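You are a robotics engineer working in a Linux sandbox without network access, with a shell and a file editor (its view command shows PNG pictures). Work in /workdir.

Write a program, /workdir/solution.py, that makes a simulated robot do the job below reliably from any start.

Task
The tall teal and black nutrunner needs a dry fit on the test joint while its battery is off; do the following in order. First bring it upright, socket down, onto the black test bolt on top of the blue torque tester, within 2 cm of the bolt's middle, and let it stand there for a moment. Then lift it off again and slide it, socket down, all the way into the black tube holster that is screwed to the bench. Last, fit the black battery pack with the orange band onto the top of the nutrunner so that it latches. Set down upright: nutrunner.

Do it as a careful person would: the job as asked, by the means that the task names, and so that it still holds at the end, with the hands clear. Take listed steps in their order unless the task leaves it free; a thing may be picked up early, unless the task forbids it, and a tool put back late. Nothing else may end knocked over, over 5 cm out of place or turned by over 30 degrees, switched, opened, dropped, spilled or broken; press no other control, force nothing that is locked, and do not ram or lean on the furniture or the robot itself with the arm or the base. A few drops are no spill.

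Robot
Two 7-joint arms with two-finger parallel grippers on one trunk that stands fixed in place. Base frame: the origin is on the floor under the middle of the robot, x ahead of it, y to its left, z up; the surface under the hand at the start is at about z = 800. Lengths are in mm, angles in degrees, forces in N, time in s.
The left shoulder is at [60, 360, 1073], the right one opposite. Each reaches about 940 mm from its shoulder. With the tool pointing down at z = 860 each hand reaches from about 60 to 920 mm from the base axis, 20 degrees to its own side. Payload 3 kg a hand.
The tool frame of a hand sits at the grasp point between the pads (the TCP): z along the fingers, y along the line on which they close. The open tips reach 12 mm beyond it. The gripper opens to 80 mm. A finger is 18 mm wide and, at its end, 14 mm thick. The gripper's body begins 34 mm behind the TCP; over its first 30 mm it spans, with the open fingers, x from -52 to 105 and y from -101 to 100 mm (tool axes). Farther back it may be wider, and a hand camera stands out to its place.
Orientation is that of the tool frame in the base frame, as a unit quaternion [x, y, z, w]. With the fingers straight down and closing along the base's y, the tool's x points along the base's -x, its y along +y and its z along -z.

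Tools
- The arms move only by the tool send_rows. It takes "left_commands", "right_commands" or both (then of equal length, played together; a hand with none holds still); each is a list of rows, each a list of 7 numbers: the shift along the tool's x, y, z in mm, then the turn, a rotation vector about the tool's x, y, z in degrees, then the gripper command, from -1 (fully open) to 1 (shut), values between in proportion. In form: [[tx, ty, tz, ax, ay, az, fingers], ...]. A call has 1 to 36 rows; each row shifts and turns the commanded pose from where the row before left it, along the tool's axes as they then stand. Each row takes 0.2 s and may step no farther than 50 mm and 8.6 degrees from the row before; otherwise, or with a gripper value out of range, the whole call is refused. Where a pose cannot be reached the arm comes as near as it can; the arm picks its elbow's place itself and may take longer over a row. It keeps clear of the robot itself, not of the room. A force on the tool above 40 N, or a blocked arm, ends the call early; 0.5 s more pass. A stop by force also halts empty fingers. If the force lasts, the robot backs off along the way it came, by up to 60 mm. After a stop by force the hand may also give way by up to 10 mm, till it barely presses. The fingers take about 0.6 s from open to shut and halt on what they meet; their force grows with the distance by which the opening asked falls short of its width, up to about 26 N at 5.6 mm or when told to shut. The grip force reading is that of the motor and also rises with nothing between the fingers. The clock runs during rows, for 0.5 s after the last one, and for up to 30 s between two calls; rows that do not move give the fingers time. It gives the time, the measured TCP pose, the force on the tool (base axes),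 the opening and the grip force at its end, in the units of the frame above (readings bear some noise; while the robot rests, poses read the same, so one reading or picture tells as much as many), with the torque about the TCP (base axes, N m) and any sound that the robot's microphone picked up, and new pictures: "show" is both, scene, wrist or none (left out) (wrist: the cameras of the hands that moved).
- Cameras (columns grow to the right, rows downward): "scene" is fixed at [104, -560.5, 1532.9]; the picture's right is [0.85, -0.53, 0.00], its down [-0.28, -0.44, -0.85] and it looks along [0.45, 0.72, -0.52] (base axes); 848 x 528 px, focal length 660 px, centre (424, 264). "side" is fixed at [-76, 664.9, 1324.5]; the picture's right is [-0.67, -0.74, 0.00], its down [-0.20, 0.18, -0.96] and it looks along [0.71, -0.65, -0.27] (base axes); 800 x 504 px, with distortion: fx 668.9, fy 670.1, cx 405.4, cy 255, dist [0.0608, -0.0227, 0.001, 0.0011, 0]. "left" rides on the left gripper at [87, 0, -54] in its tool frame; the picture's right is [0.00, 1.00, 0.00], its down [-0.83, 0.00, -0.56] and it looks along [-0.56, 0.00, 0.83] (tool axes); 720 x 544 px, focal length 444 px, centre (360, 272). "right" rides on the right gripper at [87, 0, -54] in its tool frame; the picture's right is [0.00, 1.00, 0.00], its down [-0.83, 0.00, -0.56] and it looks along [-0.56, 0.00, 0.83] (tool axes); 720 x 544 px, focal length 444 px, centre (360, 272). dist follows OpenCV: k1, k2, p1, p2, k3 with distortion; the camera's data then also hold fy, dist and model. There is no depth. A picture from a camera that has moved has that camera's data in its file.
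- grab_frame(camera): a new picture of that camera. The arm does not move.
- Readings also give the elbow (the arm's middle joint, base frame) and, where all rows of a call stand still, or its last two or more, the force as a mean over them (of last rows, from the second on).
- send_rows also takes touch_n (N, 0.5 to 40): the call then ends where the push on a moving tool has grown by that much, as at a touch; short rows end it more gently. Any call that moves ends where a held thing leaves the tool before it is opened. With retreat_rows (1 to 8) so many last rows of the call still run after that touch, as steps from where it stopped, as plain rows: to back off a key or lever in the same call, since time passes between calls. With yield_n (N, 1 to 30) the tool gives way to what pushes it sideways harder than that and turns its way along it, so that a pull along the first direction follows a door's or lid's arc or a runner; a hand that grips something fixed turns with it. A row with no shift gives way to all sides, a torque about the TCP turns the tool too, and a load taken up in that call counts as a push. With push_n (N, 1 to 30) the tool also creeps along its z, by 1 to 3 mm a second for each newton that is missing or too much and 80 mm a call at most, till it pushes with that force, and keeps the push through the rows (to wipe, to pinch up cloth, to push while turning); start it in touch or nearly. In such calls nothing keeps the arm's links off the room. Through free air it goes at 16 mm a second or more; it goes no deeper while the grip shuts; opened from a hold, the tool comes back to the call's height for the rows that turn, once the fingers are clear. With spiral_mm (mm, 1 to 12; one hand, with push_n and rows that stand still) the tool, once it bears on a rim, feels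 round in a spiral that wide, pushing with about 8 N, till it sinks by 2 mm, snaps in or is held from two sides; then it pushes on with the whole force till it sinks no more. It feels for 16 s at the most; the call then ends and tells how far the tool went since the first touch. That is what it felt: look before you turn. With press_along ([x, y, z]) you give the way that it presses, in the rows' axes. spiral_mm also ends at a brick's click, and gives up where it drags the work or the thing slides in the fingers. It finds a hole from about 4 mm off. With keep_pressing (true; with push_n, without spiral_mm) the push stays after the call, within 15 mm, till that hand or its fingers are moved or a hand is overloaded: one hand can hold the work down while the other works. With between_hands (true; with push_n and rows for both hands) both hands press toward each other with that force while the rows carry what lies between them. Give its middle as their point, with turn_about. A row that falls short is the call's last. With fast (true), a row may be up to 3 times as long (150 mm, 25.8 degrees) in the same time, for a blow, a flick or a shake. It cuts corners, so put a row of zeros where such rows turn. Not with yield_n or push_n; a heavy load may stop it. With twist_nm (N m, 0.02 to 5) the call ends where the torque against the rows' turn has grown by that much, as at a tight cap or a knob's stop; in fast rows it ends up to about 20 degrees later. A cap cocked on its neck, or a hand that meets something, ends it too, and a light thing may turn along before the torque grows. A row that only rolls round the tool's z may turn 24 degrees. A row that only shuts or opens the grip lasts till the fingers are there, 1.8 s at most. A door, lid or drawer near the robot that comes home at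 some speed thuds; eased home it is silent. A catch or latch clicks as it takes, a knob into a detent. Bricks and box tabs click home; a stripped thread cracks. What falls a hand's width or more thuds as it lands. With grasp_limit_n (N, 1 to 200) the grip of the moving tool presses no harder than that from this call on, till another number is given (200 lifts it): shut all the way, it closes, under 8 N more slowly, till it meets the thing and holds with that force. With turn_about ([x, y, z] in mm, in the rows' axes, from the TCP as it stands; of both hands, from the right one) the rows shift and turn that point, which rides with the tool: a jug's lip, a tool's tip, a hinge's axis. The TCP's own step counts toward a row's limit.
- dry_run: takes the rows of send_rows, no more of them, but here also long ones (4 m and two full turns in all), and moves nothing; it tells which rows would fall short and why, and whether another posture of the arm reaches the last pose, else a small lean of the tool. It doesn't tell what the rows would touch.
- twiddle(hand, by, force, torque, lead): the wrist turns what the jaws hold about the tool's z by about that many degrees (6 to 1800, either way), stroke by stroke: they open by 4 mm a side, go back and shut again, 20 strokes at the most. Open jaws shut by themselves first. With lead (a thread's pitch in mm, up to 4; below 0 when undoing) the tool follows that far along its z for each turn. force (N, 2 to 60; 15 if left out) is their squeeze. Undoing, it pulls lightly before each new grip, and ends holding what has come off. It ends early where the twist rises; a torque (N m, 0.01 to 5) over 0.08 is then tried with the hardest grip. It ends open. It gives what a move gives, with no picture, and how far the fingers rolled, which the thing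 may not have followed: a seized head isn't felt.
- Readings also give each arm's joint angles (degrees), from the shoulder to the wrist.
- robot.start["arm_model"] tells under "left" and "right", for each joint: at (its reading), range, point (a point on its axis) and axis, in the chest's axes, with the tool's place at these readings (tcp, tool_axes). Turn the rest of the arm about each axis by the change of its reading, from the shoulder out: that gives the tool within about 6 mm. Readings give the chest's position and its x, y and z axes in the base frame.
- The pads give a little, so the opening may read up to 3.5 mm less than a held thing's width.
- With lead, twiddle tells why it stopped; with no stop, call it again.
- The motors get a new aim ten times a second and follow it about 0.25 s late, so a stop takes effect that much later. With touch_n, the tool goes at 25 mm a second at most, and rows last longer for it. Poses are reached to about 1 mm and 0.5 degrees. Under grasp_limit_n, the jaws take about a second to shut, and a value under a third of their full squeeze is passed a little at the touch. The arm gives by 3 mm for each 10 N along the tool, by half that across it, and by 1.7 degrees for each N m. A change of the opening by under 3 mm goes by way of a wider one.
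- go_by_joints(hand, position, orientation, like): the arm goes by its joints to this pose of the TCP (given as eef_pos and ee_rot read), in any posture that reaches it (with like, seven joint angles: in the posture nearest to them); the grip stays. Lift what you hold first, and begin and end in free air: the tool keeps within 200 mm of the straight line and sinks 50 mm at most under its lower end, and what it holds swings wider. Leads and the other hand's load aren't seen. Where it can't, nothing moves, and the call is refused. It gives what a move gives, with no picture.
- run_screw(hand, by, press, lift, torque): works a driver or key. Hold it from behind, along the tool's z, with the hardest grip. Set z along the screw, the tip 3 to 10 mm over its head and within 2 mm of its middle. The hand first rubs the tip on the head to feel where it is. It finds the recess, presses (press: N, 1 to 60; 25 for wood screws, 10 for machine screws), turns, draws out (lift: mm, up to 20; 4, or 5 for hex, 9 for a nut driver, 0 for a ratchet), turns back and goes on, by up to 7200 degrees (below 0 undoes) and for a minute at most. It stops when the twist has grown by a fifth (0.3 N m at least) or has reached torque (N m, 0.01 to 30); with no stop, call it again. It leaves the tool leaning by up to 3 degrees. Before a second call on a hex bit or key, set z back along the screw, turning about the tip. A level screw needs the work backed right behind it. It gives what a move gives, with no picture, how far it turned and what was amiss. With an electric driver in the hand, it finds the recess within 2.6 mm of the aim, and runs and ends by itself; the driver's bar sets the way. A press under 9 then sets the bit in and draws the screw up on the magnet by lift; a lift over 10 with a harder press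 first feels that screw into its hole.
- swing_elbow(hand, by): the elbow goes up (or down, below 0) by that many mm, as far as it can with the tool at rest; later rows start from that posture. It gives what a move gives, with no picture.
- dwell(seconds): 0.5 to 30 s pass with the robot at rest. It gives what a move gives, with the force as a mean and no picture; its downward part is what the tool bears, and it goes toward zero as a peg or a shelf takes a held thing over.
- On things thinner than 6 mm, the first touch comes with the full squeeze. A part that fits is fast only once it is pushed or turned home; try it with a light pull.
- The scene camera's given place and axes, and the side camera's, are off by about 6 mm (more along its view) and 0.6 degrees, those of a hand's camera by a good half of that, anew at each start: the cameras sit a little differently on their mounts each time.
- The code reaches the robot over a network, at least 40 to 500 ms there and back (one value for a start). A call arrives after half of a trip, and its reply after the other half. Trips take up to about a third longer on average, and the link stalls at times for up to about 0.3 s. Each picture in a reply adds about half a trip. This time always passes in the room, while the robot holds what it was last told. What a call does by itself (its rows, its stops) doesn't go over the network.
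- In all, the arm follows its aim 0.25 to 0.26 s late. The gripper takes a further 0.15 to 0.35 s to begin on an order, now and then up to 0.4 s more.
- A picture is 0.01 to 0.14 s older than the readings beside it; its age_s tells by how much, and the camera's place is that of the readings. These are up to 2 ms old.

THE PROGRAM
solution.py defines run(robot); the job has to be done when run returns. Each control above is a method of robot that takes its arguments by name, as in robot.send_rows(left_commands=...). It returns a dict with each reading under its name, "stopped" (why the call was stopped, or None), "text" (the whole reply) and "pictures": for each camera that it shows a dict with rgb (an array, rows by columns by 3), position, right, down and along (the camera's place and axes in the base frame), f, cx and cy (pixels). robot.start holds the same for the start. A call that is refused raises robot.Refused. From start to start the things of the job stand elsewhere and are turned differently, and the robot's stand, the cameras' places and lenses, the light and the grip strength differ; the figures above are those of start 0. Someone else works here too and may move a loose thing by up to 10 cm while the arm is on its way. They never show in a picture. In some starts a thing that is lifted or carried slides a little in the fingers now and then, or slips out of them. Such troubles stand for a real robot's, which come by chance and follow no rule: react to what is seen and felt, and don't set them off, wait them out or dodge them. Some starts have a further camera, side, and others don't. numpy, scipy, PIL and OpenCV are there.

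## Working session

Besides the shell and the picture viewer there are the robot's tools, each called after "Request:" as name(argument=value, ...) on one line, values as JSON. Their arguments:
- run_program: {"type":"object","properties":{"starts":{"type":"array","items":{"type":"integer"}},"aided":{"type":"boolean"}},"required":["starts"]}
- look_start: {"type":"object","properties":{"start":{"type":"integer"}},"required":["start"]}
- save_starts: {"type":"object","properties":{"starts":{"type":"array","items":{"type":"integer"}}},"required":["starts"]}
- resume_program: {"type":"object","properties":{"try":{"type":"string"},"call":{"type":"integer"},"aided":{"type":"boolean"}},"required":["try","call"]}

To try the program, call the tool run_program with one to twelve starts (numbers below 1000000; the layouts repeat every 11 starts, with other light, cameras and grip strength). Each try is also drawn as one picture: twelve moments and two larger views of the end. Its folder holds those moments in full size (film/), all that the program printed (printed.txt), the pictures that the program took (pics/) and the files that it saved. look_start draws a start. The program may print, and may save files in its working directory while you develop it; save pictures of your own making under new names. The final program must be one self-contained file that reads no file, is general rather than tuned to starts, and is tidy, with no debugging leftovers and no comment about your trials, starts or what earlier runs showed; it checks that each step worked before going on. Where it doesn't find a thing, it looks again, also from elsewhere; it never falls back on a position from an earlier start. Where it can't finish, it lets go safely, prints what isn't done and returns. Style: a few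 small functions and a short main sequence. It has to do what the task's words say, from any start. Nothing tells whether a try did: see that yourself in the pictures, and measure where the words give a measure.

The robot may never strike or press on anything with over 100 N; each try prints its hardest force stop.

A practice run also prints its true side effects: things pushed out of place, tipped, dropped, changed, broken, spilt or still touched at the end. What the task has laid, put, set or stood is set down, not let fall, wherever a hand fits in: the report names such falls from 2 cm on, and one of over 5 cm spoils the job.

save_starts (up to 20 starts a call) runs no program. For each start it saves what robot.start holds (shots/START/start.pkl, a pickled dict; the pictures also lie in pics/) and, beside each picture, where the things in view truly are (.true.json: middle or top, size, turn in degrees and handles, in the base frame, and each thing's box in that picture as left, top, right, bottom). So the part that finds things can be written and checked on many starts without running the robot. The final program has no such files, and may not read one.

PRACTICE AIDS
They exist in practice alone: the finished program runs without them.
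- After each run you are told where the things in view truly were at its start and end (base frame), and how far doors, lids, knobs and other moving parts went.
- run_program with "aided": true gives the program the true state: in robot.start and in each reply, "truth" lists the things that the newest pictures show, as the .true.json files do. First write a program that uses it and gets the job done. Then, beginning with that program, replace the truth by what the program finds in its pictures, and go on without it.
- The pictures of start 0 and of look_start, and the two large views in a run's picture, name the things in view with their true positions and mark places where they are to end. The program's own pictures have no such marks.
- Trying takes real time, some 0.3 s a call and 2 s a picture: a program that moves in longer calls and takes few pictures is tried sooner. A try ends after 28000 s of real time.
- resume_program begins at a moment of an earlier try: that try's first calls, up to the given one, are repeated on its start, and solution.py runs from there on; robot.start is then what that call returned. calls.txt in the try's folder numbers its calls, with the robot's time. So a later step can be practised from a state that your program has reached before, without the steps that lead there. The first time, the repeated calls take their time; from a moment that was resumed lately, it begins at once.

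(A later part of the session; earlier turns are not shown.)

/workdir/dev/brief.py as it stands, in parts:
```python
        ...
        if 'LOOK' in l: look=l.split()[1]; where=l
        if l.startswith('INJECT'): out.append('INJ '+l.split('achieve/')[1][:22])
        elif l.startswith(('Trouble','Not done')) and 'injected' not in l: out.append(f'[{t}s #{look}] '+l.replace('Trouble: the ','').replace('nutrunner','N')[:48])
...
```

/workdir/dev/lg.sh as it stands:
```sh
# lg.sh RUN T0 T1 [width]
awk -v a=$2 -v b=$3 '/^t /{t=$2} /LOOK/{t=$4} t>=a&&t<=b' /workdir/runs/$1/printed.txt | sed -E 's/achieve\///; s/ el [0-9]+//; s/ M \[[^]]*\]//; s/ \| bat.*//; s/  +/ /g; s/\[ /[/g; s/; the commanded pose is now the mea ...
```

```bash
cd /workdir; python dev/brief.py 052 330; for s in 56 58 62 63 64 65 66 67 68 69 80 91; do echo == $s; grep -A7 "LOOK.*leave_standing/see_at" runs/052_start$s/printed.txt | grep -E "leave_standing/move|rise/move|LOOK.*dry_fit/see_at" | sed -E 's/achieve\///; s/ el [0-9]+//; s/ M \[[^]]*\]//; s/ \| bat.*//; s/  +/ /g' | cut -c1-150; done
```

```text
== 052_start56 RETURNED ['699.6'] hold62 p-1 hold61 p-1 p0 hold49 SLIP fit_battery/carry/move [335s #26] battery slipped out of the left hand. hold49 SLIP fit_battery/carry/move [411s #32] battery slipped out of the left hand. hold49 SLIP fit_battery/carry/move [498s #38] battery slipped out of the left hand. hold50 SLIP fit_battery/carry/move [573s #44] battery
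== 052_start58 RETURNED ['381.5'] hold61 p6 p0 hold62 p-1 p1 hold50 SNAP
== 052_start62 RETURNED ['500.9'] hold62 p-1 hold62 p-1 p-2 hold50 SLIP fit_battery/carry/move [325s #26] battery slipped out of the left hand. hold50 SLIP fit_battery/carry/move [392s #32] battery slipped out of the left hand. hold49 SNAP
== 052_start63 RETURNED ['378.3'] hold61 p-1 hold61 p-2 p0 hold49 SNAP
== 052_start64 RETURNED ['368.5'] hold61 p-1 hold62 p-7 p-3 hold49 SNAP
== 052_start65 RETURNED ['367.7'] hold62 p-1 hold62 p-2 p-1 hold50 SNAP
== 052_start66 RETURNED ['418.4'] hold62 p0 hold62 p-1 p0 hold49 SLIP fit_battery/carry/move [310s #27] battery slipped out of the left hand. hold49 SNAP
== 052_start67 RETURNED ['401.1'] hold62 p0 hold62 p-5 p-1 hold49 SNAP
== 052_start68 RETURNED ['414.2'] hold62 p6 p0 hold62 p-6 p-1 hold49 SNAP
== 052_start69 RETURNED ['605.7'] hold61 p0 hold61 p-5 p-1 hold49 SLIP fit_battery/carry/move [333s #26] battery slipped out of the left hand. hold50 SLIP fit_battery/carry/move [415s #32] battery slipped out of the left hand. hold49 SLIP fit_battery/carry/move [478s #38] battery slipped out of the left hand. hold49 SNAP
== 052_start80 RETURNED ['467.2'] hold62 [104s #10] N has turned in the fingers, so that its place i down hold62 p0 hold62 p-1 p1 hold50 SNAP
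== 052_start91 RETURNED ['572.9'] hold62 p0 p0 hold62 p33 p-1 p2 hold49 SLIP fit_battery/carry/move [379s #31] battery slipped out of the left hand. hold50 SLIP fit_battery/carry/move [459s #37] battery slipped out of the left hand. hold50 SNAP
== 56
t 145.2 dry_fit/leave_standing/move [ 702.2 126. 1116.6] yaw -28 F [-0.3 -0.2 -0.1] gap 80.0 0.1 
t 150.9 dry_fit/leave_standing/rise/move [ 701.9 126.1 1169.7] yaw -28 F [ 0.1 -0.2 0.1] gap 80.0 0.0 
 LOOK 12 t 155.9 dry_fit/see_at | cor [701.0, 125.0, 995.0] -28.0 0
== 58
t 151.2 dry_fit/leave_standing/move [ 751.3 76.1 1116.7] yaw -32 F [-0.3 -0.1 -0. ] gap 80.0 0.0 
t 156.5 dry_fit/leave_standing/rise/move [ 751.1 76.3 1169.9] yaw -32 F [-0. -0.2 -0.3] gap 80.0 0.0 
 LOOK 13 t 161.1 dry_fit/see_at | cor [750.0, 75.0, 995.0] -33.0 0
== 62
t 134.0 dry_fit/leave_standing/move [ 701. 76.8 1115.1] yaw -31 F [ 0.3 -0.1 0.3] gap 79.9 0.1 
t 139.1 dry_fit/leave_standing/rise/move [ 702. 77.3 1170.6] yaw -30 F [-0. -0.1 -0.1] gap 79.9 0.0 
 LOOK 12 t 143.7 dry_fit/see_at | cor [699.0, 75.0, 995.0] -31.0 0
== 63
t 141.9 dry_fit/leave_standing/move [ 700.8 75.4 1120.6] yaw -31 F [-0.1 -0.1 0.1] gap 79.7 0.1 
t 147.0 dry_fit/leave_standing/rise/move [ 701.6 74.9 1170.2] yaw -31 F [-0. -0.2 0.1] gap 79.7 0.0 
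 LOOK 12 t 151.7 dry_fit/see_at | cor [701.0, 74.0, 995.0] -31.0 0
== 64
t 138.9 dry_fit/leave_standing/move [ 751. 127.1 1117.3] yaw -30 F [-0. 0.2 0.1] gap 79.9 0.0 
t 144.1 dry_fit/leave_standing/rise/move [ 750.7 127.4 1170.2] yaw -30 F [-0.2 -0.2 -0. ] gap 79.9 0.0 
 LOOK 12 t 148.8 dry_fit/see_at | cor [750.0, 125.0, 995.0] -30.0 0
== 65
t 144.4 dry_fit/leave_standing/move [ 700.3 77.7 1117.3] yaw -31 F [-0.1 0. -0.1] gap 80.0 0.1 
t 149.6 dry_fit/leave_standing/rise/move [ 700.7 77.3 1168.9] yaw -31 F [-0.2 0.1 -0.3] gap 80.0 0.0 
 LOOK 13 t 154.3 dry_fit/see_at | cor [699.0, 76.0, 995.0] -31.0 0
== 66
t 133.3 dry_fit/leave_standing/move [ 701. 76.2 1120.4] yaw -32 F [0.1 0.2 0.2] gap 80.1 0.1 
t 138.1 dry_fit/leave_standing/rise/move [ 700.2 76.2 1169.4] yaw -32 F [0. 0.1 0. ] gap 80.1 0.1 
 LOOK 13 t 142.5 dry_fit/see_at | cor [700.0, 75.0, 995.0] -32.0 0
== 67
t 139.6 dry_fit/leave_standing/move [ 702.4 126.6 1119.5] yaw -28 F [-0. 0.2 0.1] gap 80.1 0.1 
t 145.1 dry_fit/leave_standing/rise/move [ 702.9 126.9 1169.6] yaw -28 F [ 0.1 -0.4 -0.1] gap 80.1 0.1 
 LOOK 12 t 150.2 dry_fit/see_at | cor [701.0, 125.0, 995.0] -28.0 0
== 68
t 180.9 dry_fit/leave_standing/move [ 652.6 75.4 1119.3] yaw -29 F [ 0.3 0.1 -0.1] gap 79.7 0.0 
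t 185.7 dry_fit/leave_standing/rise/move [ 651.8 75. 1169.7] yaw -29 F [-0.3 0. 0.2] gap 79.7 0.1 
 LOOK 16 t 190.1 dry_fit/see_at | cor [651.0, 75.0, 995.0] -29.0 0
== 69
t 146.7 dry_fit/leave_standing/move [ 752. 76.6 1116.8] yaw -31 F [-0.4 -0.4 -0.1] gap 79.9 0.1 
t 152.0 dry_fit/leave_standing/rise/move [ 751.7 76.3 1170.2] yaw -31 F [-0.2 0.3 -0.1] gap 79.9 0.1 
 LOOK 12 t 156.8 dry_fit/see_at | cor [750.0, 75.0, 995.0] -31.0 0
== 80
t 253.9 dry_fit/leave_standing/move [ 751.7 76.3 1120.2] yaw -32 F [ 0. -0.1 -0.1] gap 79.8 0.0 
t 258.7 dry_fit/leave_standing/rise/move [ 751.3 75.8 1168.9] yaw -32 F [-0.3 -0.2 0.1] gap 79.8 0.1 
 LOOK 22 t 263.1 dry_fit/see_at | cor [750.0, 74.0, 995.0] -32.0 0
== 91
t 192.2 dry_fit/leave_standing/move [ 751.1 77.5 1118.9] yaw -33 F [ 0.2 -0.1 0.2] gap 79.9 0.1 
t 197.4 dry_fit/leave_standing/rise/move [ 752. 77.6 1169. ] yaw -33 F [-0.2 -0.4 0. ] gap 79.9 0.0 
 LOOK 16 t 202.0 dry_fit/see_at | cor [749.0, 76.0, 995.0] -33.0 0
```

Request:
run_program(starts=[70,71,72,73,74,75,76,77,78,79,81,82], aided=true)

```text
start 70: the program ran to its end; ended at 376 s after 145 calls; force stops 0; side effects: none; picture: runs/053_start70/film.png
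truly, at the start (base frame, mm): cordless nutrunner middle [399.0, 296.0, 940.0], turned -179.0 degrees; torque tester middle [680.0, 125.0, 826.0], turned -90.0 degrees; tool holster top [720.0, 270.0, 812.0], turned -90.0 degrees; direction switch middle [369.0, 301.0, 1062.0], slid to 0.0 (shut 0.0, open 12.0); nutrunner trigger middle [399.0, 269.0, 1000.0], slid to -0.0 (shut 0.0, open 6.0); pallet switch middle [675.0, 455.0, 882.0], turned to 0.0 degrees (shut 0.0, open 90.0); slide switch middle [675.0, 545.0, 882.0], turned to 0.0 degrees (shut 0.0, open 90.0); battery pack middle [480.0, -100.0, 826.0], turned -90.0 degrees
truly, at the end (base frame, mm): cordless nutrunner middle [721.0, 271.0, 955.0], turned -22.0 degrees; torque tester middle [680.0, 125.0, 826.0], turned -90.0 degrees; tool holster top [720.0, 270.0, 812.0], turned -90.0 degrees; battery pack middle [723.0, 272.0, 1121.0], turned -22.0 degrees; direction switch middle [747.0, 255.0, 1076.0], slid to 0.0 (shut 0.0, open 12.0); nutrunner trigger middle [732.0, 296.0, 1014.0], slid to -0.0 (shut 0.0, open 6.0); seat pan middle [729.0, -510.0, 843.0], turned -90.0 degrees; left nest clamp middle [705.0, -270.0, 882.0], turned to 0.0 degrees (shut 0.0, open 100.0); right nest clamp middle [705.0, -751.0, 882.0], turned to 0.0 degrees (shut 0.0, open 100.0); pallet switch middle [675.0, 455.0, 882.0], turned to 0.0 degrees (shut 0.0, open 90.0); test bolt middle [700.0, 125.0, 856.0], turned to 0.0 degrees (shut 0.0, open 790.0); emergency stop button middle [770.0, 440.0, 898.0], slid to 0.0 (shut 0.0, open 8.0); alignment pin middle [645.0, -200.0, 827.0], turned -70.0 degrees
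truly, parts that move: direction switch slides from 0 (shut) to 12 (open) mm: 0 at the start, 0 to 0 on the way, 0 at the end; nutrunner trigger slides from 0 (shut) to 6 (open) mm: -0 at the start, -0 to -0 on the way, -0 at the end; pallet switch turns from 0 (shut) to 90 (open) degrees: 0 at the start, 0 to 0 on the way, 0 at the end; slide switch turns from 0 (shut) to 90 (open) degrees: 0 at the start, 0 to 0 on the way, 0 at the end; left nest clamp turns from 0 (shut) to 100 (open) degrees: 0 at the start, 0 to 0 on the way, 0 at the end; right nest clamp turns from 0 (shut) to 100 (open) degrees: 0 at the start, 0 to 0 on the way, 0 at the end; test bolt turns from 0 (shut) to 790 (open) degrees: 0 at the start, 0 to 0 on the way, 0 at the end; emergency stop button slides from 0 (shut) to 8 (open) mm: 0 at the start, 0 to 0 on the way, 0 at the end
                                                                                                                                                                                                                                                                                                                                                                                                                                                                                                                                                                                                                                                                                                                                                                                                                                                                                                                                                                                                                                                                                                                                                                                                                                                                                                                                                                                                                                                                                                                                                                                         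                                                                                                                                                                                                                                                                                                                                                                                                                                                                                                                                                                                                                                                                                                                                                                                                                                                                                                                                                                                                  RETURNED

start 71: the program ran to its end; ended at 726 s after 285 calls; force stops 0; side effects: none; picture: runs/053_start71/film.png
truly, at the start (base frame, mm): cordless nutrunner middle [582.0, 83.0, 940.0], turned 170.0 degrees; torque tester middle [730.0, 125.0, 826.0], turned -90.0 degrees; tool holster top [770.0, 270.0, 812.0], turned -90.0 degrees; direction switch middle [554.0, 94.0, 1062.0], slid to 0.0 (shut 0.0, open 12.0); nutrunner trigger middle [577.0, 56.0, 1000.0], slid to -0.0 (shut 0.0, open 6.0); pallet switch middle [725.0, 455.0, 882.0], turned to 0.0 degrees (shut 0.0, open 90.0)
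truly, at the end (base frame, mm): cordless nutrunner middle [770.0, 271.0, 955.0], turned -23.0 degrees; torque tester middle [730.0, 125.0, 826.0], turned -90.0 degrees; tool holster top [770.0, 270.0, 812.0], turned -90.0 degrees; battery pack middle [769.0, 273.0, 1121.0], turned -24.0 degrees; direction switch middle [794.0, 256.0, 1077.0], slid to 0.2 (shut 0.0, open 12.0); nutrunner trigger middle [780.0, 297.0, 1015.0], slid to -0.0 (shut 0.0, open 6.0); seat pan middle [779.0, -510.0, 843.0], turned -90.0 degrees; left nest clamp middle [755.0, -270.0, 882.0], turned to 0.0 degrees (shut 0.0, open 100.0); pallet switch middle [725.0, 455.0, 882.0], turned to 0.0 degrees (shut 0.0, open 90.0); right nest clamp middle [755.0, -751.0, 882.0], turned to 0.0 degrees (shut 0.0, open 100.0); test bolt middle [750.0, 125.0, 856.0], turned to 0.0 degrees (shut 0.0, open 790.0); emergency stop button middle [820.0, 440.0, 898.0], slid to 0.0 (shut 0.0, open 8.0); alignment pin middle [695.0, -200.0, 827.0], turned -70.0 degrees
truly, parts that move: direction switch slides from 0 (shut) to 12 (open) mm: 0 at the start, 0 to 0.2 on the way, 0.2 at the end; nutrunner trigger slides from 0 (shut) to 6 (open) mm: -0 at the start, -0 to -0 on the way, -0 at the end; pallet switch turns from 0 (shut) to 90 (open) degrees: 0 at the start, 0 to 0 on the way, 0 at the end; left nest clamp turns from 0 (shut) to 100 (open) degrees: 0 at the start, 0 to 0 on the way, 0 at the end; right nest clamp turns from 0 (shut) to 100 (open) degrees: 0 at the start, 0 to 0 on the way, 0 at the end; test bolt turns from 0 (shut) to 790 (open) degrees: 0 at the start, 0 to 0 on the way, 0 at the end; emergency stop button slides from 0 (shut) to 8 (open) mm: 0 at the start, 0 to 0 on the way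, 0 at the end; scanner trigger slides from 0 (shut) to 4 (open) mm: -0 at the start, -0 to -0 on the way, -0 at the end
                                                                                                                                                                                                                                                                                                                                                                                                                                                                                                                                                                                                                                                                                                                                                                                                                                                                                                                                                                                                                                                                                                                                                                                                                                                                                                                                                                                                                                                                                                                                                                                                                                                                                                                                                                                                                                                                                                                                                                                                                                                                                                                                                                                                                                                                                                                                                                       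                                                                                                                                                                                                                    RETURNED

start 72: the program ran to its end; ended at 392 s after 146 calls; force stops 0; side effects: none; picture: runs/053_start72/film.png
truly, at the start (base frame, mm): cordless nutrunner middle [490.0, -26.0, 940.0], turned 139.0 degrees; torque tester middle [680.0, 25.0, 826.0], turned -90.0 degrees; tool holster top [720.0, 170.0, 812.0], turned -90.0 degrees; direction switch middle [471.0, -2.0, 1062.0], slid to 0.0 (shut 0.0, open 12.0); nutrunner trigger middle [472.0, -47.0, 1000.0], slid to -0.0 (shut 0.0, open 6.0); pallet switch middle [675.0, 355.0, 882.0], turned to 0.0 degrees (shut 0.0, open 90.0); emergency stop button middle [770.0, 340.0, 898.0], slid to 0.0 (shut 0.0, open 8.0); test bolt middle [700.0, 25.0, 856.0], turned to 0.0 degrees (shut 0.0, open 790.0)
truly, at the end (base frame, mm): cordless nutrunner middle [720.0, 172.0, 955.0], turned -25.0 degrees; torque tester middle [680.0, 25.0, 826.0], turned -90.0 degrees; tool holster top [720.0, 170.0, 812.0], turned -90.0 degrees; battery pack middle [721.0, 174.0, 1121.0], turned -25.0 degrees; direction switch middle [745.0, 155.0, 1077.0], slid to 0.1 (shut 0.0, open 12.0); nutrunner trigger middle [732.0, 197.0, 1014.0], slid to -0.0 (shut 0.0, open 6.0); left nest clamp middle [705.0, -369.0, 882.0], turned to 0.0 degrees (shut 0.0, open 100.0); seat pan middle [729.0, -610.0, 843.0], turned -90.0 degrees; alignment pin middle [645.0, -300.0, 827.0], turned -70.0 degrees; alignment pin middle [645.0, -265.0, 827.0], turned -90.0 degrees; pallet switch middle [675.0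, 355.0, 882.0], turned to 0.0 degrees (shut 0.0, open 90.0); emergency stop button middle [770.0, 340.0, 898.0], slid to 0.0 (shut 0.0, open 8.0); test bolt middle [700.0, 25.0, 856.0], turned to 0.0 degrees (shut 0.0, open 790.0); flange bolt middle [645.0, -185.0, 826.0], turned -44.0 degrees; flange bolt middle [680.0, -185.0, 826.0], turned 25.0 degrees
truly, parts that move: direction switch slides from 0 (shut) to 12 (open) mm: 0 at the start, 0 to 0.1 on the way, 0.1 at the end; nutrunner trigger slides from 0 (shut) to 6 (open) mm: -0 at the start, -0 to -0 on the way, -0 at the end; pallet switch turns from 0 (shut) to 90 (open) degrees: 0 at the start, 0 to 0 on the way, 0 at the end; emergency stop button slides from 0 (shut) to 8 (open) mm: 0 at the start, 0 to 0 on the way, 0 at the end; test bolt turns from 0 (shut) to 790 (open) degrees: 0 at the start, 0 to 0 on the way, 0 at the end; left nest clamp turns from 0 (shut) to 100 (open) degrees: 0 at the start, 0 to 0 on the way, 0 at the end; scanner trigger slides from 0 (shut) to 4 (open) mm: -0 at the start, -0 to -0 on the way, -0 at the end; slide switch turns from 0 (shut) to 90 (open) degrees: 0 at the start, 0 to 0 on the way, 0 at the end
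                                                                                                                                                                                                                                                                                                                                                                                                                                                                                                                                                                                                                                                                                                                                                                                                                                                                                                                                                                                                                                                                                                                                                                                                                                                                                                                                                                                                                                                                                                                                                                                                                                                                                                                                                                                                                                                                                                                                                                                                                                                                                                                                                                                                                                                                                                                                                                                                                                                                                                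                                                                                           RETURNED

start 73: the program ran to its end; ended at 356 s after 135 calls; force stops 0; side effects: none; picture: runs/053_start73/film.png
truly, at the start (base frame, mm): cordless nutrunner middle [444.0, 192.0, 940.0], turned -100.0 degrees; torque tester middle [680.0, 75.0, 826.0], turned -90.0 degrees; tool holster top [720.0, 220.0, 812.0], turned -90.0 degrees; direction switch middle [433.0, 164.0, 1062.0], slid to 0.0 (shut 0.0, open 12.0); nutrunner trigger middle [471.0, 187.0, 1000.0], slid to -0.0 (shut 0.0, open 6.0); pallet switch middle [675.0, 405.0, 882.0], turned to 0.0 degrees (shut 0.0, open 90.0); slide switch middle [675.0, 495.0, 882.0], turned to 0.0 degrees (shut 0.0, open 90.0); emergency stop button middle [770.0, 390.0, 898.0], slid to 0.0 (shut 0.0, open 8.0)
truly, at the end (base frame, mm): cordless nutrunner middle [721.0, 221.0, 954.0], turned -23.0 degrees; torque tester middle [680.0, 75.0, 826.0], turned -90.0 degrees; tool holster top [720.0, 220.0, 812.0], turned -90.0 degrees; battery pack middle [723.0, 222.0, 1120.0], turned -22.0 degrees; direction switch middle [747.0, 205.0, 1076.0], slid to 0.2 (shut 0.0, open 12.0); nutrunner trigger middle [732.0, 246.0, 1014.0], slid to -0.0 (shut 0.0, open 6.0); left nest clamp middle [705.0, -319.0, 882.0], turned to 0.0 degrees (shut 0.0, open 100.0); seat pan middle [729.0, -560.0, 843.0], turned -90.0 degrees; alignment pin middle [645.0, -250.0, 827.0], turned -70.0 degrees; pallet switch middle [675.0, 405.0, 882.0], turned to 0.0 degrees (shut 0.0, open 90.0); alignment pin middle [645.0, -215.0, 827.0], turned -90.0 degrees; test bolt middle [700.0, 75.0, 856.0], turned to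 -0.0 degrees (shut 0.0, open 790.0); emergency stop button middle [770.0, 390.0, 898.0], slid to 0.0 (shut 0.0, open 8.0); right nest clamp middle [705.0, -801.0, 882.0], turned to 0.0 degrees (shut 0.0, open 100.0)
truly, parts that move: direction switch slides from 0 (shut) to 12 (open) mm: 0 at the start, 0 to 0.2 on the way, 0.2 at the end; nutrunner trigger slides from 0 (shut) to 6 (open) mm: -0 at the start, -0 to -0 on the way, -0 at the end; pallet switch turns from 0 (shut) to 90 (open) degrees: 0 at the start, 0 to 0 on the way, 0 at the end; slide switch turns from 0 (shut) to 90 (open) degrees: 0 at the start, 0 to 0 on the way, 0 at the end; emergency stop button slides from 0 (shut) to 8 (open) mm: 0 at the start, 0 to 0 on the way, 0 at the end; left nest clamp turns from 0 (shut) to 100 (open) degrees: 0 at the start, 0 to 0 on the way, 0 at the end; right nest clamp turns from 0 (shut) to 100 (open) degrees: 0 at the start, 0 to 0 on the way, 0 at the end; test bolt turns from 0 (shut) to 790 (open) degrees: 0 at the start, 0 to 0 on the way, -0 at the end
                                                                                                                                                                                                                                                                                                                                                                                                                                                                                                                                                                                                                                                                                                                                                                                                                                                                                                                                                                                                                                                                                                                                                                                                                                                                                                                                                           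                                                                                                                                                                                                                                                                                                                                                                                                                                                                                                                                                                                                                                                                                                                                                                                                                                                                                                                                                                                                                                                                                                                                                                                                                                RETURNED

start 74: the program ran to its end; ended at 379 s after 149 calls; force stops 0; side effects: none; picture: runs/053_start74/film.png
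truly, at the start (base frame, mm): cordless nutrunner middle [450.0, -23.0, 940.0], turned 119.0 degrees; torque tester middle [680.0, 75.0, 826.0], turned -90.0 degrees; tool holster top [720.0, 220.0, 812.0], turned -90.0 degrees; direction switch middle [441.0, 6.0, 1062.0], slid to 0.0 (shut 0.0, open 12.0); nutrunner trigger middle [426.0, -36.0, 1000.0], slid to -0.0 (shut 0.0, open 6.0); test bolt middle [700.0, 75.0, 856.0], turned to 0.0 degrees (shut 0.0, open 790.0)
truly, at the end (base frame, mm): cordless nutrunner middle [721.0, 221.0, 954.0], turned -22.0 degrees; torque tester middle [680.0, 75.0, 826.0], turned -90.0 degrees; tool holster top [720.0, 220.0, 812.0], turned -90.0 degrees; battery pack middle [722.0, 224.0, 1120.0], turned -22.0 degrees; direction switch middle [746.0, 207.0, 1076.0], slid to 0.1 (shut 0.0, open 12.0); nutrunner trigger middle [731.0, 247.0, 1013.0], slid to -0.0 (shut 0.0, open 6.0); left nest clamp middle [705.0, -319.0, 882.0], turned to 0.0 degrees (shut 0.0, open 100.0); seat pan middle [729.0, -560.0, 843.0], turned -90.0 degrees; alignment pin middle [645.0, -250.0, 827.0], turned -70.0 degrees; pallet switch middle [675.0, 405.0, 882.0], turned to 0.0 degrees (shut 0.0, open 90.0); alignment pin middle [645.0, -215.0, 827.0], turned -90.0 degrees; emergency stop button middle [770.0, 390.0, 898.0], slid to 0.0 (shut 0.0, open 8.0); test bolt middle [700.0, 75.0, 856.0], turned to 0.0 degrees (shut 0.0, open 790.0); right nest clamp middle [705.0, -801.0, 882.0], turned to 0.0 degrees (shut 0.0, open 100.0)
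truly, parts that move: direction switch slides from 0 (shut) to 12 (open) mm: 0 at the start, 0 to 0.1 on the way, 0.1 at the end; nutrunner trigger slides from 0 (shut) to 6 (open) mm: -0 at the start, -0 to -0 on the way, -0 at the end; test bolt turns from 0 (shut) to 790 (open) degrees: 0 at the start, 0 to 0 on the way, 0 at the end; left nest clamp turns from 0 (shut) to 100 (open) degrees: 0 at the start, 0 to 0 on the way, 0 at the end; right nest clamp turns from 0 (shut) to 100 (open) degrees: 0 at the start, 0 to 0 on the way, 0 at the end; pallet switch turns from 0 (shut) to 90 (open) degrees: 0 at the start, 0 to 0 on the way, 0 at the end; emergency stop button slides from 0 (shut) to 8 (open) mm: 0 at the start, 0 to 0 on the way, 0 at the end; scanner trigger slides from 0 (shut) to 4 (open) mm: -0 at the start, -0 to -0 on the way, -0 at the end
                                                                                                                                                                                                                                                                                                                                                                                                                                                                                                                                                                                                                                                                                                                                                                                                                                                                                                                                                                                                                                                                                                                                                                                                                                                                                                                                                                                                                                                                                                                                                                                   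                                                                                                                                                                                                                                                                                                                                                                                                                                                                                                                                                                                                                                                                                                                                                                                                                                                                                                                                                                                                        RETURNED

start 75: the program ran to its end; ended at 369 s after 145 calls; force stops 0; side effects: none; picture: runs/053_start75/film.png
truly, at the start (base frame, mm): cordless nutrunner middle [543.0, 344.0, 940.0], turned -151.0 degrees; torque tester middle [730.0, 125.0, 826.0], turned -90.0 degrees; tool holster top [770.0, 270.0, 812.0], turned -90.0 degrees; direction switch middle [514.0, 335.0, 1062.0], slid to 0.0 (shut 0.0, open 12.0); nutrunner trigger middle [556.0, 320.0, 1000.0], slid to -0.0 (shut 0.0, open 6.0); pallet switch middle [725.0, 455.0, 882.0], turned to 0.0 degrees (shut 0.0, open 90.0); slide switch middle [725.0, 545.0, 882.0], turned to 0.0 degrees (shut 0.0, open 90.0); battery pack middle [530.0, -100.0, 826.0], turned -90.0 degrees
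truly, at the end (base frame, mm): cordless nutrunner middle [771.0, 271.0, 955.0], turned -22.0 degrees; torque tester middle [730.0, 125.0, 826.0], turned -90.0 degrees; tool holster top [770.0, 270.0, 812.0], turned -90.0 degrees; battery pack middle [772.0, 272.0, 1121.0], turned -22.0 degrees; direction switch middle [797.0, 255.0, 1077.0], slid to 0.1 (shut 0.0, open 12.0); nutrunner trigger middle [782.0, 296.0, 1014.0], slid to -0.0 (shut 0.0, open 6.0); seat pan middle [779.0, -510.0, 843.0], turned -90.0 degrees; left nest clamp middle [755.0, -269.0, 882.0], turned to 0.0 degrees (shut 0.0, open 100.0); pallet switch middle [725.0, 455.0, 882.0], turned to 0.0 degrees (shut 0.0, open 90.0); emergency stop button middle [820.0, 440.0, 898.0], slid to 0.0 (shut 0.0, open 8.0); test bolt middle [750.0, 125.0, 856.0], turned to 0.0 degrees (shut 0.0, open 790.0); alignment pin middle [695.0, -200.0, 827.0], turned -70.0 degrees
truly, parts that move: direction switch slides from 0 (shut) to 12 (open) mm: 0 at the start, 0 to 0.1 on the way, 0.1 at the end; nutrunner trigger slides from 0 (shut) to 6 (open) mm: -0 at the start, -0 to -0 on the way, -0 at the end; pallet switch turns from 0 (shut) to 90 (open) degrees: 0 at the start, 0 to 0 on the way, 0 at the end; slide switch turns from 0 (shut) to 90 (open) degrees: 0 at the start, 0 to 0 on the way, 0 at the end; left nest clamp turns from 0 (shut) to 100 (open) degrees: 0 at the start, 0 to 0 on the way, 0 at the end; test bolt turns from 0 (shut) to 790 (open) degrees: 0 at the start, 0 to 0 on the way, 0 at the end; emergency stop button slides from 0 (shut) to 8 (open) mm: 0 at the start, 0 to 0 on the way, 0 at the end; scanner trigger slides from 0 (shut) to 4 (open) mm: -0 at the start, -0 to -0 on the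 way, -0 at the end
                                                                                                                                                                                                                                                                                                                                                                                                                                                                                                                                                                                                                                                                                                                                                                                                                                                                                                                                                                                                                                                                                                                                                                                                                                                                                                                                                                                                                                                                                                                                                                                                                                                                                                                                                                                                                                                                                                                                                                                                                                                                                                                                                                                                                                                                                                                                                                                                                                                                            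                                                                                                               RETURNED

start 76: the program ran to its end; ended at 427 s after 143 calls; force stops 0; side effects: none; picture: runs/053_start76/film.png
truly, at the start (base frame, mm): cordless nutrunner middle [586.0, 94.0, 940.0], turned -107.0 degrees; torque tester middle [680.0, 75.0, 826.0], turned -90.0 degrees; tool holster top [720.0, 220.0, 812.0], turned -90.0 degrees; direction switch middle [572.0, 68.0, 1062.0], slid to 0.0 (shut 0.0, open 12.0); nutrunner trigger middle [612.0, 86.0, 1000.0], slid to -0.0 (shut 0.0, open 6.0); pallet switch middle [675.0, 405.0, 882.0], turned to 0.0 degrees (shut 0.0, open 90.0); battery pack middle [480.0, -150.0, 826.0], turned -90.0 degrees
truly, at the end (base frame, mm): cordless nutrunner middle [721.0, 221.0, 954.0], turned -23.0 degrees; torque tester middle [680.0, 75.0, 826.0], turned -90.0 degrees; tool holster top [720.0, 220.0, 812.0], turned -90.0 degrees; battery pack middle [722.0, 224.0, 1120.0], turned -22.0 degrees; direction switch middle [746.0, 206.0, 1076.0], slid to 0.0 (shut 0.0, open 12.0); nutrunner trigger middle [731.0, 247.0, 1013.0], slid to -0.0 (shut 0.0, open 6.0); left nest clamp middle [705.0, -319.0, 882.0], turned to 0.0 degrees (shut 0.0, open 100.0); seat pan middle [729.0, -560.0, 843.0], turned -90.0 degrees; alignment pin middle [645.0, -250.0, 827.0], turned -70.0 degrees; pallet switch middle [675.0, 405.0, 882.0], turned to 0.0 degrees (shut 0.0, open 90.0); alignment pin middle [645.0, -215.0, 827.0], turned -90.0 degrees; emergency stop button middle [770.0, 390.0, 898.0], slid to 0.0 (shut 0.0, open 8.0); test bolt middle [700.0, 75.0, 856.0], turned to 0.0 degrees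 (shut 0.0, open 790.0); right nest clamp middle [705.0, -801.0, 882.0], turned to 0.0 degrees (shut 0.0, open 100.0)
truly, parts that move: direction switch slides from 0 (shut) to 12 (open) mm: 0 at the start, 0 to 0 on the way, 0 at the end; nutrunner trigger slides from 0 (shut) to 6 (open) mm: -0 at the start, -0 to -0 on the way, -0 at the end; pallet switch turns from 0 (shut) to 90 (open) degrees: 0 at the start, 0 to 0 on the way, 0 at the end; left nest clamp turns from 0 (shut) to 100 (open) degrees: 0 at the start, 0 to 0 on the way, 0 at the end; right nest clamp turns from 0 (shut) to 100 (open) degrees: 0 at the start, 0 to 0 on the way, 0 at the end; test bolt turns from 0 (shut) to 790 (open) degrees: 0 at the start, 0 to 0 on the way, 0 at the end; emergency stop button slides from 0 (shut) to 8 (open) mm: 0 at the start, 0 to 0 on the way, 0 at the end; scanner trigger slides from 0 (shut) to 4 (open) mm: -0 at the start, -0 to -0 on the way, -0 at the end
                                                                                                                                                                                                                                                                                                                                                                                                                                                                                                                                                                                                                                                                                                                                                                                                                                                                                                                                                                                                                                                                                                                                                                                                                                                                                                                                                                                                                                                                 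                                                                                                                                                                                                                                                                                                                                                                                                                                                                                                                                                                                                                                                                                                                                                                                                                                                                                                                                                                                                                                                                                                                          RETURNED

start 77: the program ran to its end; ended at 358 s after 145 calls; force stops 0; side effects: none; picture: runs/053_start77/film.png
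truly, at the start (base frame, mm): cordless nutrunner middle [418.0, 140.0, 940.0], turned -103.0 degrees; torque tester middle [680.0, 75.0, 826.0], turned -90.0 degrees; tool holster top [720.0, 220.0, 812.0], turned -90.0 degrees; direction switch middle [405.0, 113.0, 1062.0], slid to 0.0 (shut 0.0, open 12.0); nutrunner trigger middle [444.0, 134.0, 1000.0], slid to -0.0 (shut 0.0, open 6.0); battery pack middle [480.0, -150.0, 826.0], turned -90.0 degrees; pallet switch middle [675.0, 405.0, 882.0], turned to 0.0 degrees (shut 0.0, open 90.0); flange bolt middle [645.0, -135.0, 826.0], turned -44.0 degrees; flange bolt middle [645.0, -90.0, 826.0], turned -67.0 degrees; left nest clamp middle [705.0, -320.0, 882.0], turned to 0.0 degrees (shut 0.0, open 100.0); flange bolt middle [680.0, -135.0, 826.0], turned 25.0 degrees; flange bolt middle [645.0, -45.0, 826.0], turned -90.0 degrees; flange bolt middle [680.0, -90.0, 826.0], turned 2.0 degrees; slide switch middle [675.0, 495.0, 882.0], turned to 0.0 degrees (shut 0.0, open 90.0); alignment pin middle [645.0, -215.0, 827.0], turned -90.0 degrees; flange bolt middle [680.0, -45.0, 826.0], turned -21.0 degrees
truly, at the end (base frame, mm): cordless nutrunner middle [720.0, 221.0, 954.0], turned -22.0 degrees; torque tester middle [680.0, 75.0, 826.0], turned -90.0 degrees; tool holster top [720.0, 220.0, 812.0], turned -90.0 degrees; battery pack middle [721.0, 223.0, 1120.0], turned -22.0 degrees; direction switch middle [746.0, 206.0, 1076.0], slid to 0.0 (shut 0.0, open 12.0); nutrunner trigger middle [731.0, 247.0, 1014.0], slid to -0.0 (shut 0.0, open 6.0); left nest clamp middle [705.0, -320.0, 882.0], turned to 0.0 degrees (shut 0.0, open 100.0); seat pan middle [729.0, -560.0, 843.0], turned -90.0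 degrees; alignment pin middle [645.0, -250.0, 827.0], turned -70.0 degrees; pallet switch middle [675.0, 405.0, 882.0], turned to 0.0 degrees (shut 0.0, open 90.0); alignment pin middle [645.0, -215.0, 827.0], turned -90.0 degrees; emergency stop button middle [770.0, 390.0, 898.0], slid to 0.0 (shut 0.0, open 8.0); test bolt middle [700.0, 75.0, 856.0], turned to 0.0 degrees (shut 0.0, open 790.0)
truly, parts that move: direction switch slides from 0 (shut) to 12 (open) mm: 0 at the start, 0 to 0 on the way, 0 at the end; nutrunner trigger slides from 0 (shut) to 6 (open) mm: -0 at the start, -0 to -0 on the way, -0 at the end; pallet switch turns from 0 (shut) to 90 (open) degrees: 0 at the start, 0 to 0 on the way, 0 at the end; left nest clamp turns from 0 (shut) to 100 (open) degrees: 0 at the start, 0 to 0 on the way, 0 at the end; slide switch turns from 0 (shut) to 90 (open) degrees: 0 at the start, 0 to 0 on the way, 0 at the end; test bolt turns from 0 (shut) to 790 (open) degrees: 0 at the start, 0 to 0 on the way, 0 at the end; emergency stop button slides from 0 (shut) to 8 (open) mm: 0 at the start, 0 to 0 on the way, 0 at the end; scanner trigger slides from 0 (shut) to 4 (open) mm: -0 at the start, -0 to -0 on the way, -0 at the end
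                                                                                                                                                                                                                                                                                                                                                                                                                                                                                                                                                                                                                                                                                                                                                                                                                                                                                                                                                                                                                                                                                                                                                                                                                                                                                                                                                                                                                                                                                                                                                                                                                                                                                                                                                                                                                                                                                                                                                                                                                                                                                                                                                                                                                                                                                                                                                                                                                                                                                                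                                                                                           RETURNED

start 78: the program ran to its end; ended at 838 s after 192 calls; force stops 0; side effects: none; picture: runs/053_start78/film.png
truly, at the start (base frame, mm): cordless nutrunner middle [606.0, 155.0, 940.0], turned -34.0 degrees; torque tester middle [680.0, 125.0, 826.0], turned -90.0 degrees; tool holster top [720.0, 270.0, 812.0], turned -90.0 degrees; direction switch middle [627.0, 134.0, 1062.0], slid to 0.0 (shut 0.0, open 12.0); nutrunner trigger middle [621.0, 177.0, 1000.0], slid to -0.0 (shut 0.0, open 6.0); battery pack middle [480.0, -100.0, 826.0], turned -90.0 degrees
truly, at the end (base frame, mm): cordless nutrunner middle [766.0, -22.0, 854.0], turned 132.0 degrees; torque tester middle [680.0, 125.0, 826.0], turned -90.0 degrees; tool holster top [720.0, 270.0, 812.0], turned -90.0 degrees; seat pan middle [729.0, -510.0, 843.0], turned -90.0 degrees; left nest clamp middle [705.0, -270.0, 882.0], turned to 0.0 degrees (shut 0.0, open 100.0); pallet switch middle [675.0, 455.0, 882.0], turned to 0.0 degrees (shut 0.0, open 90.0); alignment pin middle [645.0, -200.0, 827.0], turned -70.0 degrees; emergency stop button middle [770.0, 440.0, 898.0], slid to 0.0 (shut 0.0, open 8.0)
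truly, parts that move: direction switch slides from 0 (shut) to 12 (open) mm: 0 at the start, 0 to 0 on the way, -0 at the end; nutrunner trigger slides from 0 (shut) to 6 (open) mm: -0 at the start, -0 to -0 on the way, -0 at the end; left nest clamp turns from 0 (shut) to 100 (open) degrees: 0 at the start, 0 to 0 on the way, 0 at the end; right nest clamp turns from 0 (shut) to 100 (open) degrees: 0 at the start, 0 to 0 on the way, 0 at the end; test bolt turns from 0 (shut) to 790 (open) degrees: 0 at the start, 0 to 0 on the way, 0 at the end; pallet switch turns from 0 (shut) to 90 (open) degrees: 0 at the start, 0 to 0 on the way, 0 at the end; emergency stop button slides from 0 (shut) to 8 (open) mm: 0 at the start, 0 to 0 on the way, 0 at the end; scanner trigger slides from 0 (shut) to 4 (open) mm: -0 at the start, -0 to -0 on the way, -0 at the end
                                                                                                                                                                                                                                                                                                                                                                                                                                                                                                                                                                                                                                                                                                                                                                                                                                                                                                                                                                                                                                                                                                                                                                                                                                                                                                                                                                                                                                                                                                                                                                                      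                                                                                                                                                                                                                                                                                                                                                                                                                                                                                                                                                                                                                                                                                                                                                                                                                                                                                                                                                                                                     RETURNED

start 79: the program ran to its end; ended at 366 s after 142 calls; force stops 0; side effects: none; picture: runs/053_start79/film.png
truly, at the start (base frame, mm): cordless nutrunner middle [357.0, 190.0, 940.0], turned 133.0 degrees; torque tester middle [630.0, 75.0, 826.0], turned -90.0 degrees; tool holster top [670.0, 220.0, 812.0], turned -90.0 degrees; direction switch middle [341.0, 216.0, 1062.0], slid to 0.0 (shut 0.0, open 12.0); nutrunner trigger middle [337.0, 172.0, 1000.0], slid to -0.0 (shut 0.0, open 6.0); pallet switch middle [625.0, 405.0, 882.0], turned to 0.0 degrees (shut 0.0, open 90.0); slide switch middle [625.0, 495.0, 882.0], turned to 0.0 degrees (shut 0.0, open 90.0); emergency stop button middle [720.0, 390.0, 898.0], slid to 0.0 (shut 0.0, open 8.0); clamp switch middle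 [625.0, 585.0, 882.0], turned to 0.0 degrees (shut 0.0, open 90.0)
truly, at the end (base frame, mm): cordless nutrunner middle [671.0, 219.0, 954.0], turned -23.0 degrees; torque tester middle [630.0, 75.0, 826.0], turned -90.0 degrees; tool holster top [670.0, 220.0, 812.0], turned -90.0 degrees; battery pack middle [674.0, 219.0, 1120.0], turned -22.0 degrees; direction switch middle [698.0, 202.0, 1076.0], slid to 0.0 (shut 0.0, open 12.0); nutrunner trigger middle [683.0, 244.0, 1014.0], slid to -0.0 (shut 0.0, open 6.0); left nest clamp middle [655.0, -320.0, 882.0], turned to 0.0 degrees (shut 0.0, open 100.0); seat pan middle [679.0, -560.0, 843.0], turned -90.0 degrees; alignment pin middle [595.0, -250.0, 827.0], turned -70.0 degrees; pallet switch middle [625.0, 405.0, 882.0], turned to 0.0 degrees (shut 0.0, open 90.0); alignment pin middle [595.0, -215.0, 827.0], turned -90.0 degrees; right nest clamp middle [655.0, -801.0, 882.0], turned to 0.0 degrees (shut 0.0, open 100.0); test bolt middle [650.0, 75.0, 856.0], turned to 0.0 degrees (shut 0.0, open 790.0); emergency stop button middle [720.0, 390.0, 898.0], slid to 0.0 (shut 0.0, open 8.0)
truly, parts that move: direction switch slides from 0 (shut) to 12 (open) mm: 0 at the start, 0 to 0.2 on the way, 0 at the end; nutrunner trigger slides from 0 (shut) to 6 (open) mm: -0 at the start, -0 to -0 on the way, -0 at the end; pallet switch turns from 0 (shut) to 90 (open) degrees: 0 at the start, 0 to 0 on the way, 0 at the end; slide switch turns from 0 (shut) to 90 (open) degrees: 0 at the start, 0 to 0 on the way, 0 at the end; emergency stop button slides from 0 (shut) to 8 (open) mm: 0 at the start, 0 to 0 on the way, 0 at the end; clamp switch turns from 0 (shut) to 90 (open) degrees: 0 at the start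, 0 to 0 on the way, 0 at the end; left nest clamp turns from 0 (shut) to 100 (open) degrees: 0 at the start, 0 to 0 on the way, 0 at the end; right nest clamp turns from 0 (shut) to 100 (open) degrees: 0 at the start, 0 to 0 on the way, 0 at the end
                                                                                                                                                                                                                                                                                                                                                                                                                                                                                                                                                                                                                                                                                                                                                                                                                                                                                                                                                                                                                                                                                                                                                                                                                                                                                                                                                                                                                                                                                                                                                                                                                                                                                                                                                                                                                                                                                                                                                                                                                                                                                                                                                                                                                                     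                                                                                                                                                                                                                                                                                                                                                      RETURNED

start 81: the program ran to its end; ended at 823 s after 284 calls; force stops 0; side effects: none; picture: runs/053_start81/film.png
truly, at the start (base frame, mm): cordless nutrunner middle [399.0, 296.0, 940.0], turned -179.0 degrees; torque tester middle [680.0, 125.0, 826.0], turned -90.0 degrees; tool holster top [720.0, 270.0, 812.0], turned -90.0 degrees; direction switch middle [369.0, 301.0, 1062.0], slid to 0.0 (shut 0.0, open 12.0); nutrunner trigger middle [399.0, 269.0, 1000.0], slid to -0.0 (shut 0.0, open 6.0); flange bolt middle [645.0, -40.0, 826.0], turned -67.0 degrees; flange bolt middle [645.0, 5.0, 826.0], turned -90.0 degrees; flange bolt middle [645.0, -85.0, 826.0], turned -44.0 degrees; battery pack middle [480.0, -100.0, 826.0], turned -90.0 degrees; flange bolt middle [680.0, -40.0, 826.0], turned 2.0 degrees; flange bolt middle [680.0, 5.0, 826.0], turned -21.0 degrees; flange bolt middle [680.0, -85.0, 826.0], turned 25.0 degrees
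truly, at the end (base frame, mm): cordless nutrunner middle [721.0, 270.0, 954.0], turned -22.0 degrees; torque tester middle [680.0, 125.0, 826.0], turned -90.0 degrees; tool holster top [720.0, 270.0, 812.0], turned -90.0 degrees; battery pack middle [723.0, 271.0, 1120.0], turned -22.0 degrees; direction switch middle [748.0, 254.0, 1076.0], slid to 0.0 (shut 0.0, open 12.0); nutrunner trigger middle [732.0, 295.0, 1014.0], slid to -0.0 (shut 0.0, open 6.0); seat pan middle [729.0, -510.0, 843.0], turned -90.0 degrees; left nest clamp middle [705.0, -270.0, 882.0], turned to 0.0 degrees (shut 0.0, open 100.0); right nest clamp middle [705.0, -751.0, 882.0], turned to 0.0 degrees (shut 0.0, open 100.0); pallet switch middle [675.0, 455.0, 882.0], turned to 0.0 degrees (shut 0.0, open 90.0); test bolt middle [700.0, 125.0, 856.0], turned to -0.0 degrees (shut 0.0, open 790.0); emergency stop button middle [770.0, 440.0, 898.0], slid to 0.0 (shut 0.0, open 8.0); alignment pin middle [645.0, -200.0, 827.0], turned -70.0 degrees
truly, parts that move: direction switch slides from 0 (shut) to 12 (open) mm: 0 at the start, 0 to 0 on the way, 0 at the end; nutrunner trigger slides from 0 (shut) to 6 (open) mm: -0 at the start, -0 to -0 on the way, -0 at the end; left nest clamp turns from 0 (shut) to 100 (open) degrees: 0 at the start, 0 to 0 on the way, 0 at the end; right nest clamp turns from 0 (shut) to 100 (open) degrees: 0 at the start, 0 to 0 on the way, 0 at the end; test bolt turns from 0 (shut) to 790 (open) degrees: 0 at the start, 0 to 0 on the way, -0 at the end; pallet switch turns from 0 (shut) to 90 (open) degrees: 0 at the start, 0 to 0 on the way, 0 at the end; emergency stop button slides from 0 (shut) to 8 (open) mm: 0 at the start, 0 to 0 on the way, 0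 at the end; scanner trigger slides from 0 (shut) to 4 (open) mm: -0 at the start, -0 to -0 on the way, -0 at the end
                                                                                                                                                                                                                                                                                                                                                                                                                                                                                                                                                                                                                                                                                                                                                                                                                                                                                                                                                                                                                                                                                                                                                                                                                                                                                                                                                                                                                                                                                                                                                                                                                                                                                                                                                                                                                                                                                                                                                                                                                                                                                                                                                                                                                                                                                                                                                                          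                                                                                                                                                                                                                 RETURNED

start 82: the program ran to its end; ended at 382 s after 152 calls; force stops 0; side effects: none; picture: runs/053_start82/film.png
truly, at the start (base frame, mm): cordless nutrunner middle [582.0, 83.0, 940.0], turned 170.0 degrees; torque tester middle [730.0, 125.0, 826.0], turned -90.0 degrees; tool holster top [770.0, 270.0, 812.0], turned -90.0 degrees; direction switch middle [554.0, 94.0, 1062.0], slid to 0.0 (shut 0.0, open 12.0); nutrunner trigger middle [577.0, 56.0, 1000.0], slid to -0.0 (shut 0.0, open 6.0); pallet switch middle [725.0, 455.0, 882.0], turned to 0.0 degrees (shut 0.0, open 90.0); battery pack middle [530.0, -100.0, 826.0], turned -90.0 degrees; slide switch middle [725.0, 545.0, 882.0], turned to 0.0 degrees (shut 0.0, open 90.0); left nest clamp middle [755.0, -270.0, 882.0], turned to 0.0 degrees (shut 0.0, open 100.0); emergency stop button middle [820.0, 440.0, 898.0], slid to 0.0 (shut 0.0, open 8.0)
truly, at the end (base frame, mm): cordless nutrunner middle [770.0, 271.0, 955.0], turned -23.0 degrees; torque tester middle [730.0, 125.0, 826.0], turned -90.0 degrees; tool holster top [770.0, 270.0, 812.0], turned -90.0 degrees; battery pack middle [769.0, 273.0, 1121.0], turned -23.0 degrees; direction switch middle [794.0, 256.0, 1077.0], slid to 0.1 (shut 0.0, open 12.0); nutrunner trigger middle [780.0, 297.0, 1014.0], slid to -0.0 (shut 0.0, open 6.0); seat pan middle [779.0, -510.0, 843.0], turned -90.0 degrees; left nest clamp middle [755.0, -270.0, 882.0], turned to 0.0 degrees (shut 0.0, open 100.0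); pallet switch middle [725.0, 455.0, 882.0], turned to 0.0 degrees (shut 0.0, open 90.0); right nest clamp middle [755.0, -751.0, 882.0], turned to 0.0 degrees (shut 0.0, open 100.0); emergency stop button middle [820.0, 440.0, 898.0], slid to 0.0 (shut 0.0, open 8.0); test bolt middle [750.0, 125.0, 856.0], turned to 0.0 degrees (shut 0.0, open 790.0); alignment pin middle [695.0, -200.0, 827.0], turned -70.0 degrees
truly, parts that move: direction switch slides from 0 (shut) to 12 (open) mm: 0 at the start, 0 to 0.1 on the way, 0.1 at the end; nutrunner trigger slides from 0 (shut) to 6 (open) mm: -0 at the start, -0 to -0 on the way, -0 at the end; pallet switch turns from 0 (shut) to 90 (open) degrees: 0 at the start, 0 to 0 on the way, 0 at the end; slide switch turns from 0 (shut) to 90 (open) degrees: 0 at the start, 0 to 0 on the way, 0 at the end; left nest clamp turns from 0 (shut) to 100 (open) degrees: 0 at the start, 0 to 0 on the way, 0 at the end; emergency stop button slides from 0 (shut) to 8 (open) mm: 0 at the start, 0 to 0 on the way, 0 at the end; right nest clamp turns from 0 (shut) to 100 (open) degrees: 0 at the start, 0 to 0 on the way, 0 at the end; test bolt turns from 0 (shut) to 790 (open) degrees: 0 at the start, 0 to 0 on the way, 0 at the end
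                                                                                                                                                                                                                                                                                                                                                                                                                                                                                                                                                                                                                                                                                                                                                                                                                                                                                                                                                                                                                                                                                                                                                                                                                                                                                                                                                                                                                                                                                                                                                                                                                                                                                                                                                                                                                                                                                                                                                                                                                                                                                                                                                                                                                                                                                                                                                                                                                                                                                                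                                                                                           RETURNED
```

```bash
cd /workdir; python dev/brief.py 053 600 | sed 's/battery slipped out of the left hand\.//g; s/SLIP fit_battery\/carry\/move/Bslip/g'
```

```text
== 053_start70 RETURNED ['376.2'] hold62 p-1 hold62 p-1 p0 hold49 SNAP
== 053_start71 RETURNED ['726.1'] hold62 SLIP dry_fit/lift_nutrunner/brin [88s #6] N slipped out of the left hand. down hold62 SLIP dry_fit/lift_nutrunner/brin [206s #13] N slipped out of the left hand. down hold61 p7 p6 p1 hold62 p33 p33 p-1 p0 hold50 Bslip [610s #44]  hold49 SNAP
== 053_start72 RETURNED ['391.7'] hold62 p0 hold61 p-6 p0 hold50 SNAP
== 053_start73 RETURNED ['356.2'] hold62 p-1 hold61 p-7 p-2 hold49 SNAP
== 053_start74 RETURNED ['379.3'] hold62 p0 hold62 p-1 p5 p-2 hold49 SNAP
== 053_start75 RETURNED ['368.6'] hold62 p0 hold61 p-1 p1 hold49 SNAP
== 053_start76 RETURNED ['426.8'] hold62 p-1 hold62 p-6 p-2 hold50 SNAP
== 053_start77 RETURNED ['357.6'] hold62 p0 hold62 p-1 p-2 hold49 SNAP
== 053_start78 RETURNED ['838.4'] hold62 p-1 [132s #12] N is not to be seen at the fingers. [212s #17] N is not to be seen. [276s #22] N is not to be seen. [340s #27] N is not to be seen. [401s #32] N is not to be seen. [461s #37] N is not to be seen. [521s #42] N is not to be seen. [582s #47] N is not to be seen. [645s #52] N is not to be seen. [705s #57] N is not to be seen. [766s #62] N is not to be seen. [827s #67] N is not to be seen. [838s #67] Not done: stand the N on the test bolt. [838s #67] Not done: slide the N into the holster. [838s #67] Not done: latch the battery onto the N.
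== 053_start79 RETURNED ['365.5'] hold62 p0 hold62 p-5 p-1 hold50 SNAP
== 053_start81 RETURNED ['822.8'] hold62 p5 p-1 hold61 p-6 p-2 hold49 Bslip [323s #27]  hold50 Bslip [395s #33]  hold49 Bslip [466s #39]  hold49 Bslip [544s #45]  touch594 touch645 hold62 Bslip [707s #57]  hold50 SNAP
== 053_start82 RETURNED ['382.1'] hold62 p6 p-1 hold62 p-1 p-1 hold49 SNAP
```

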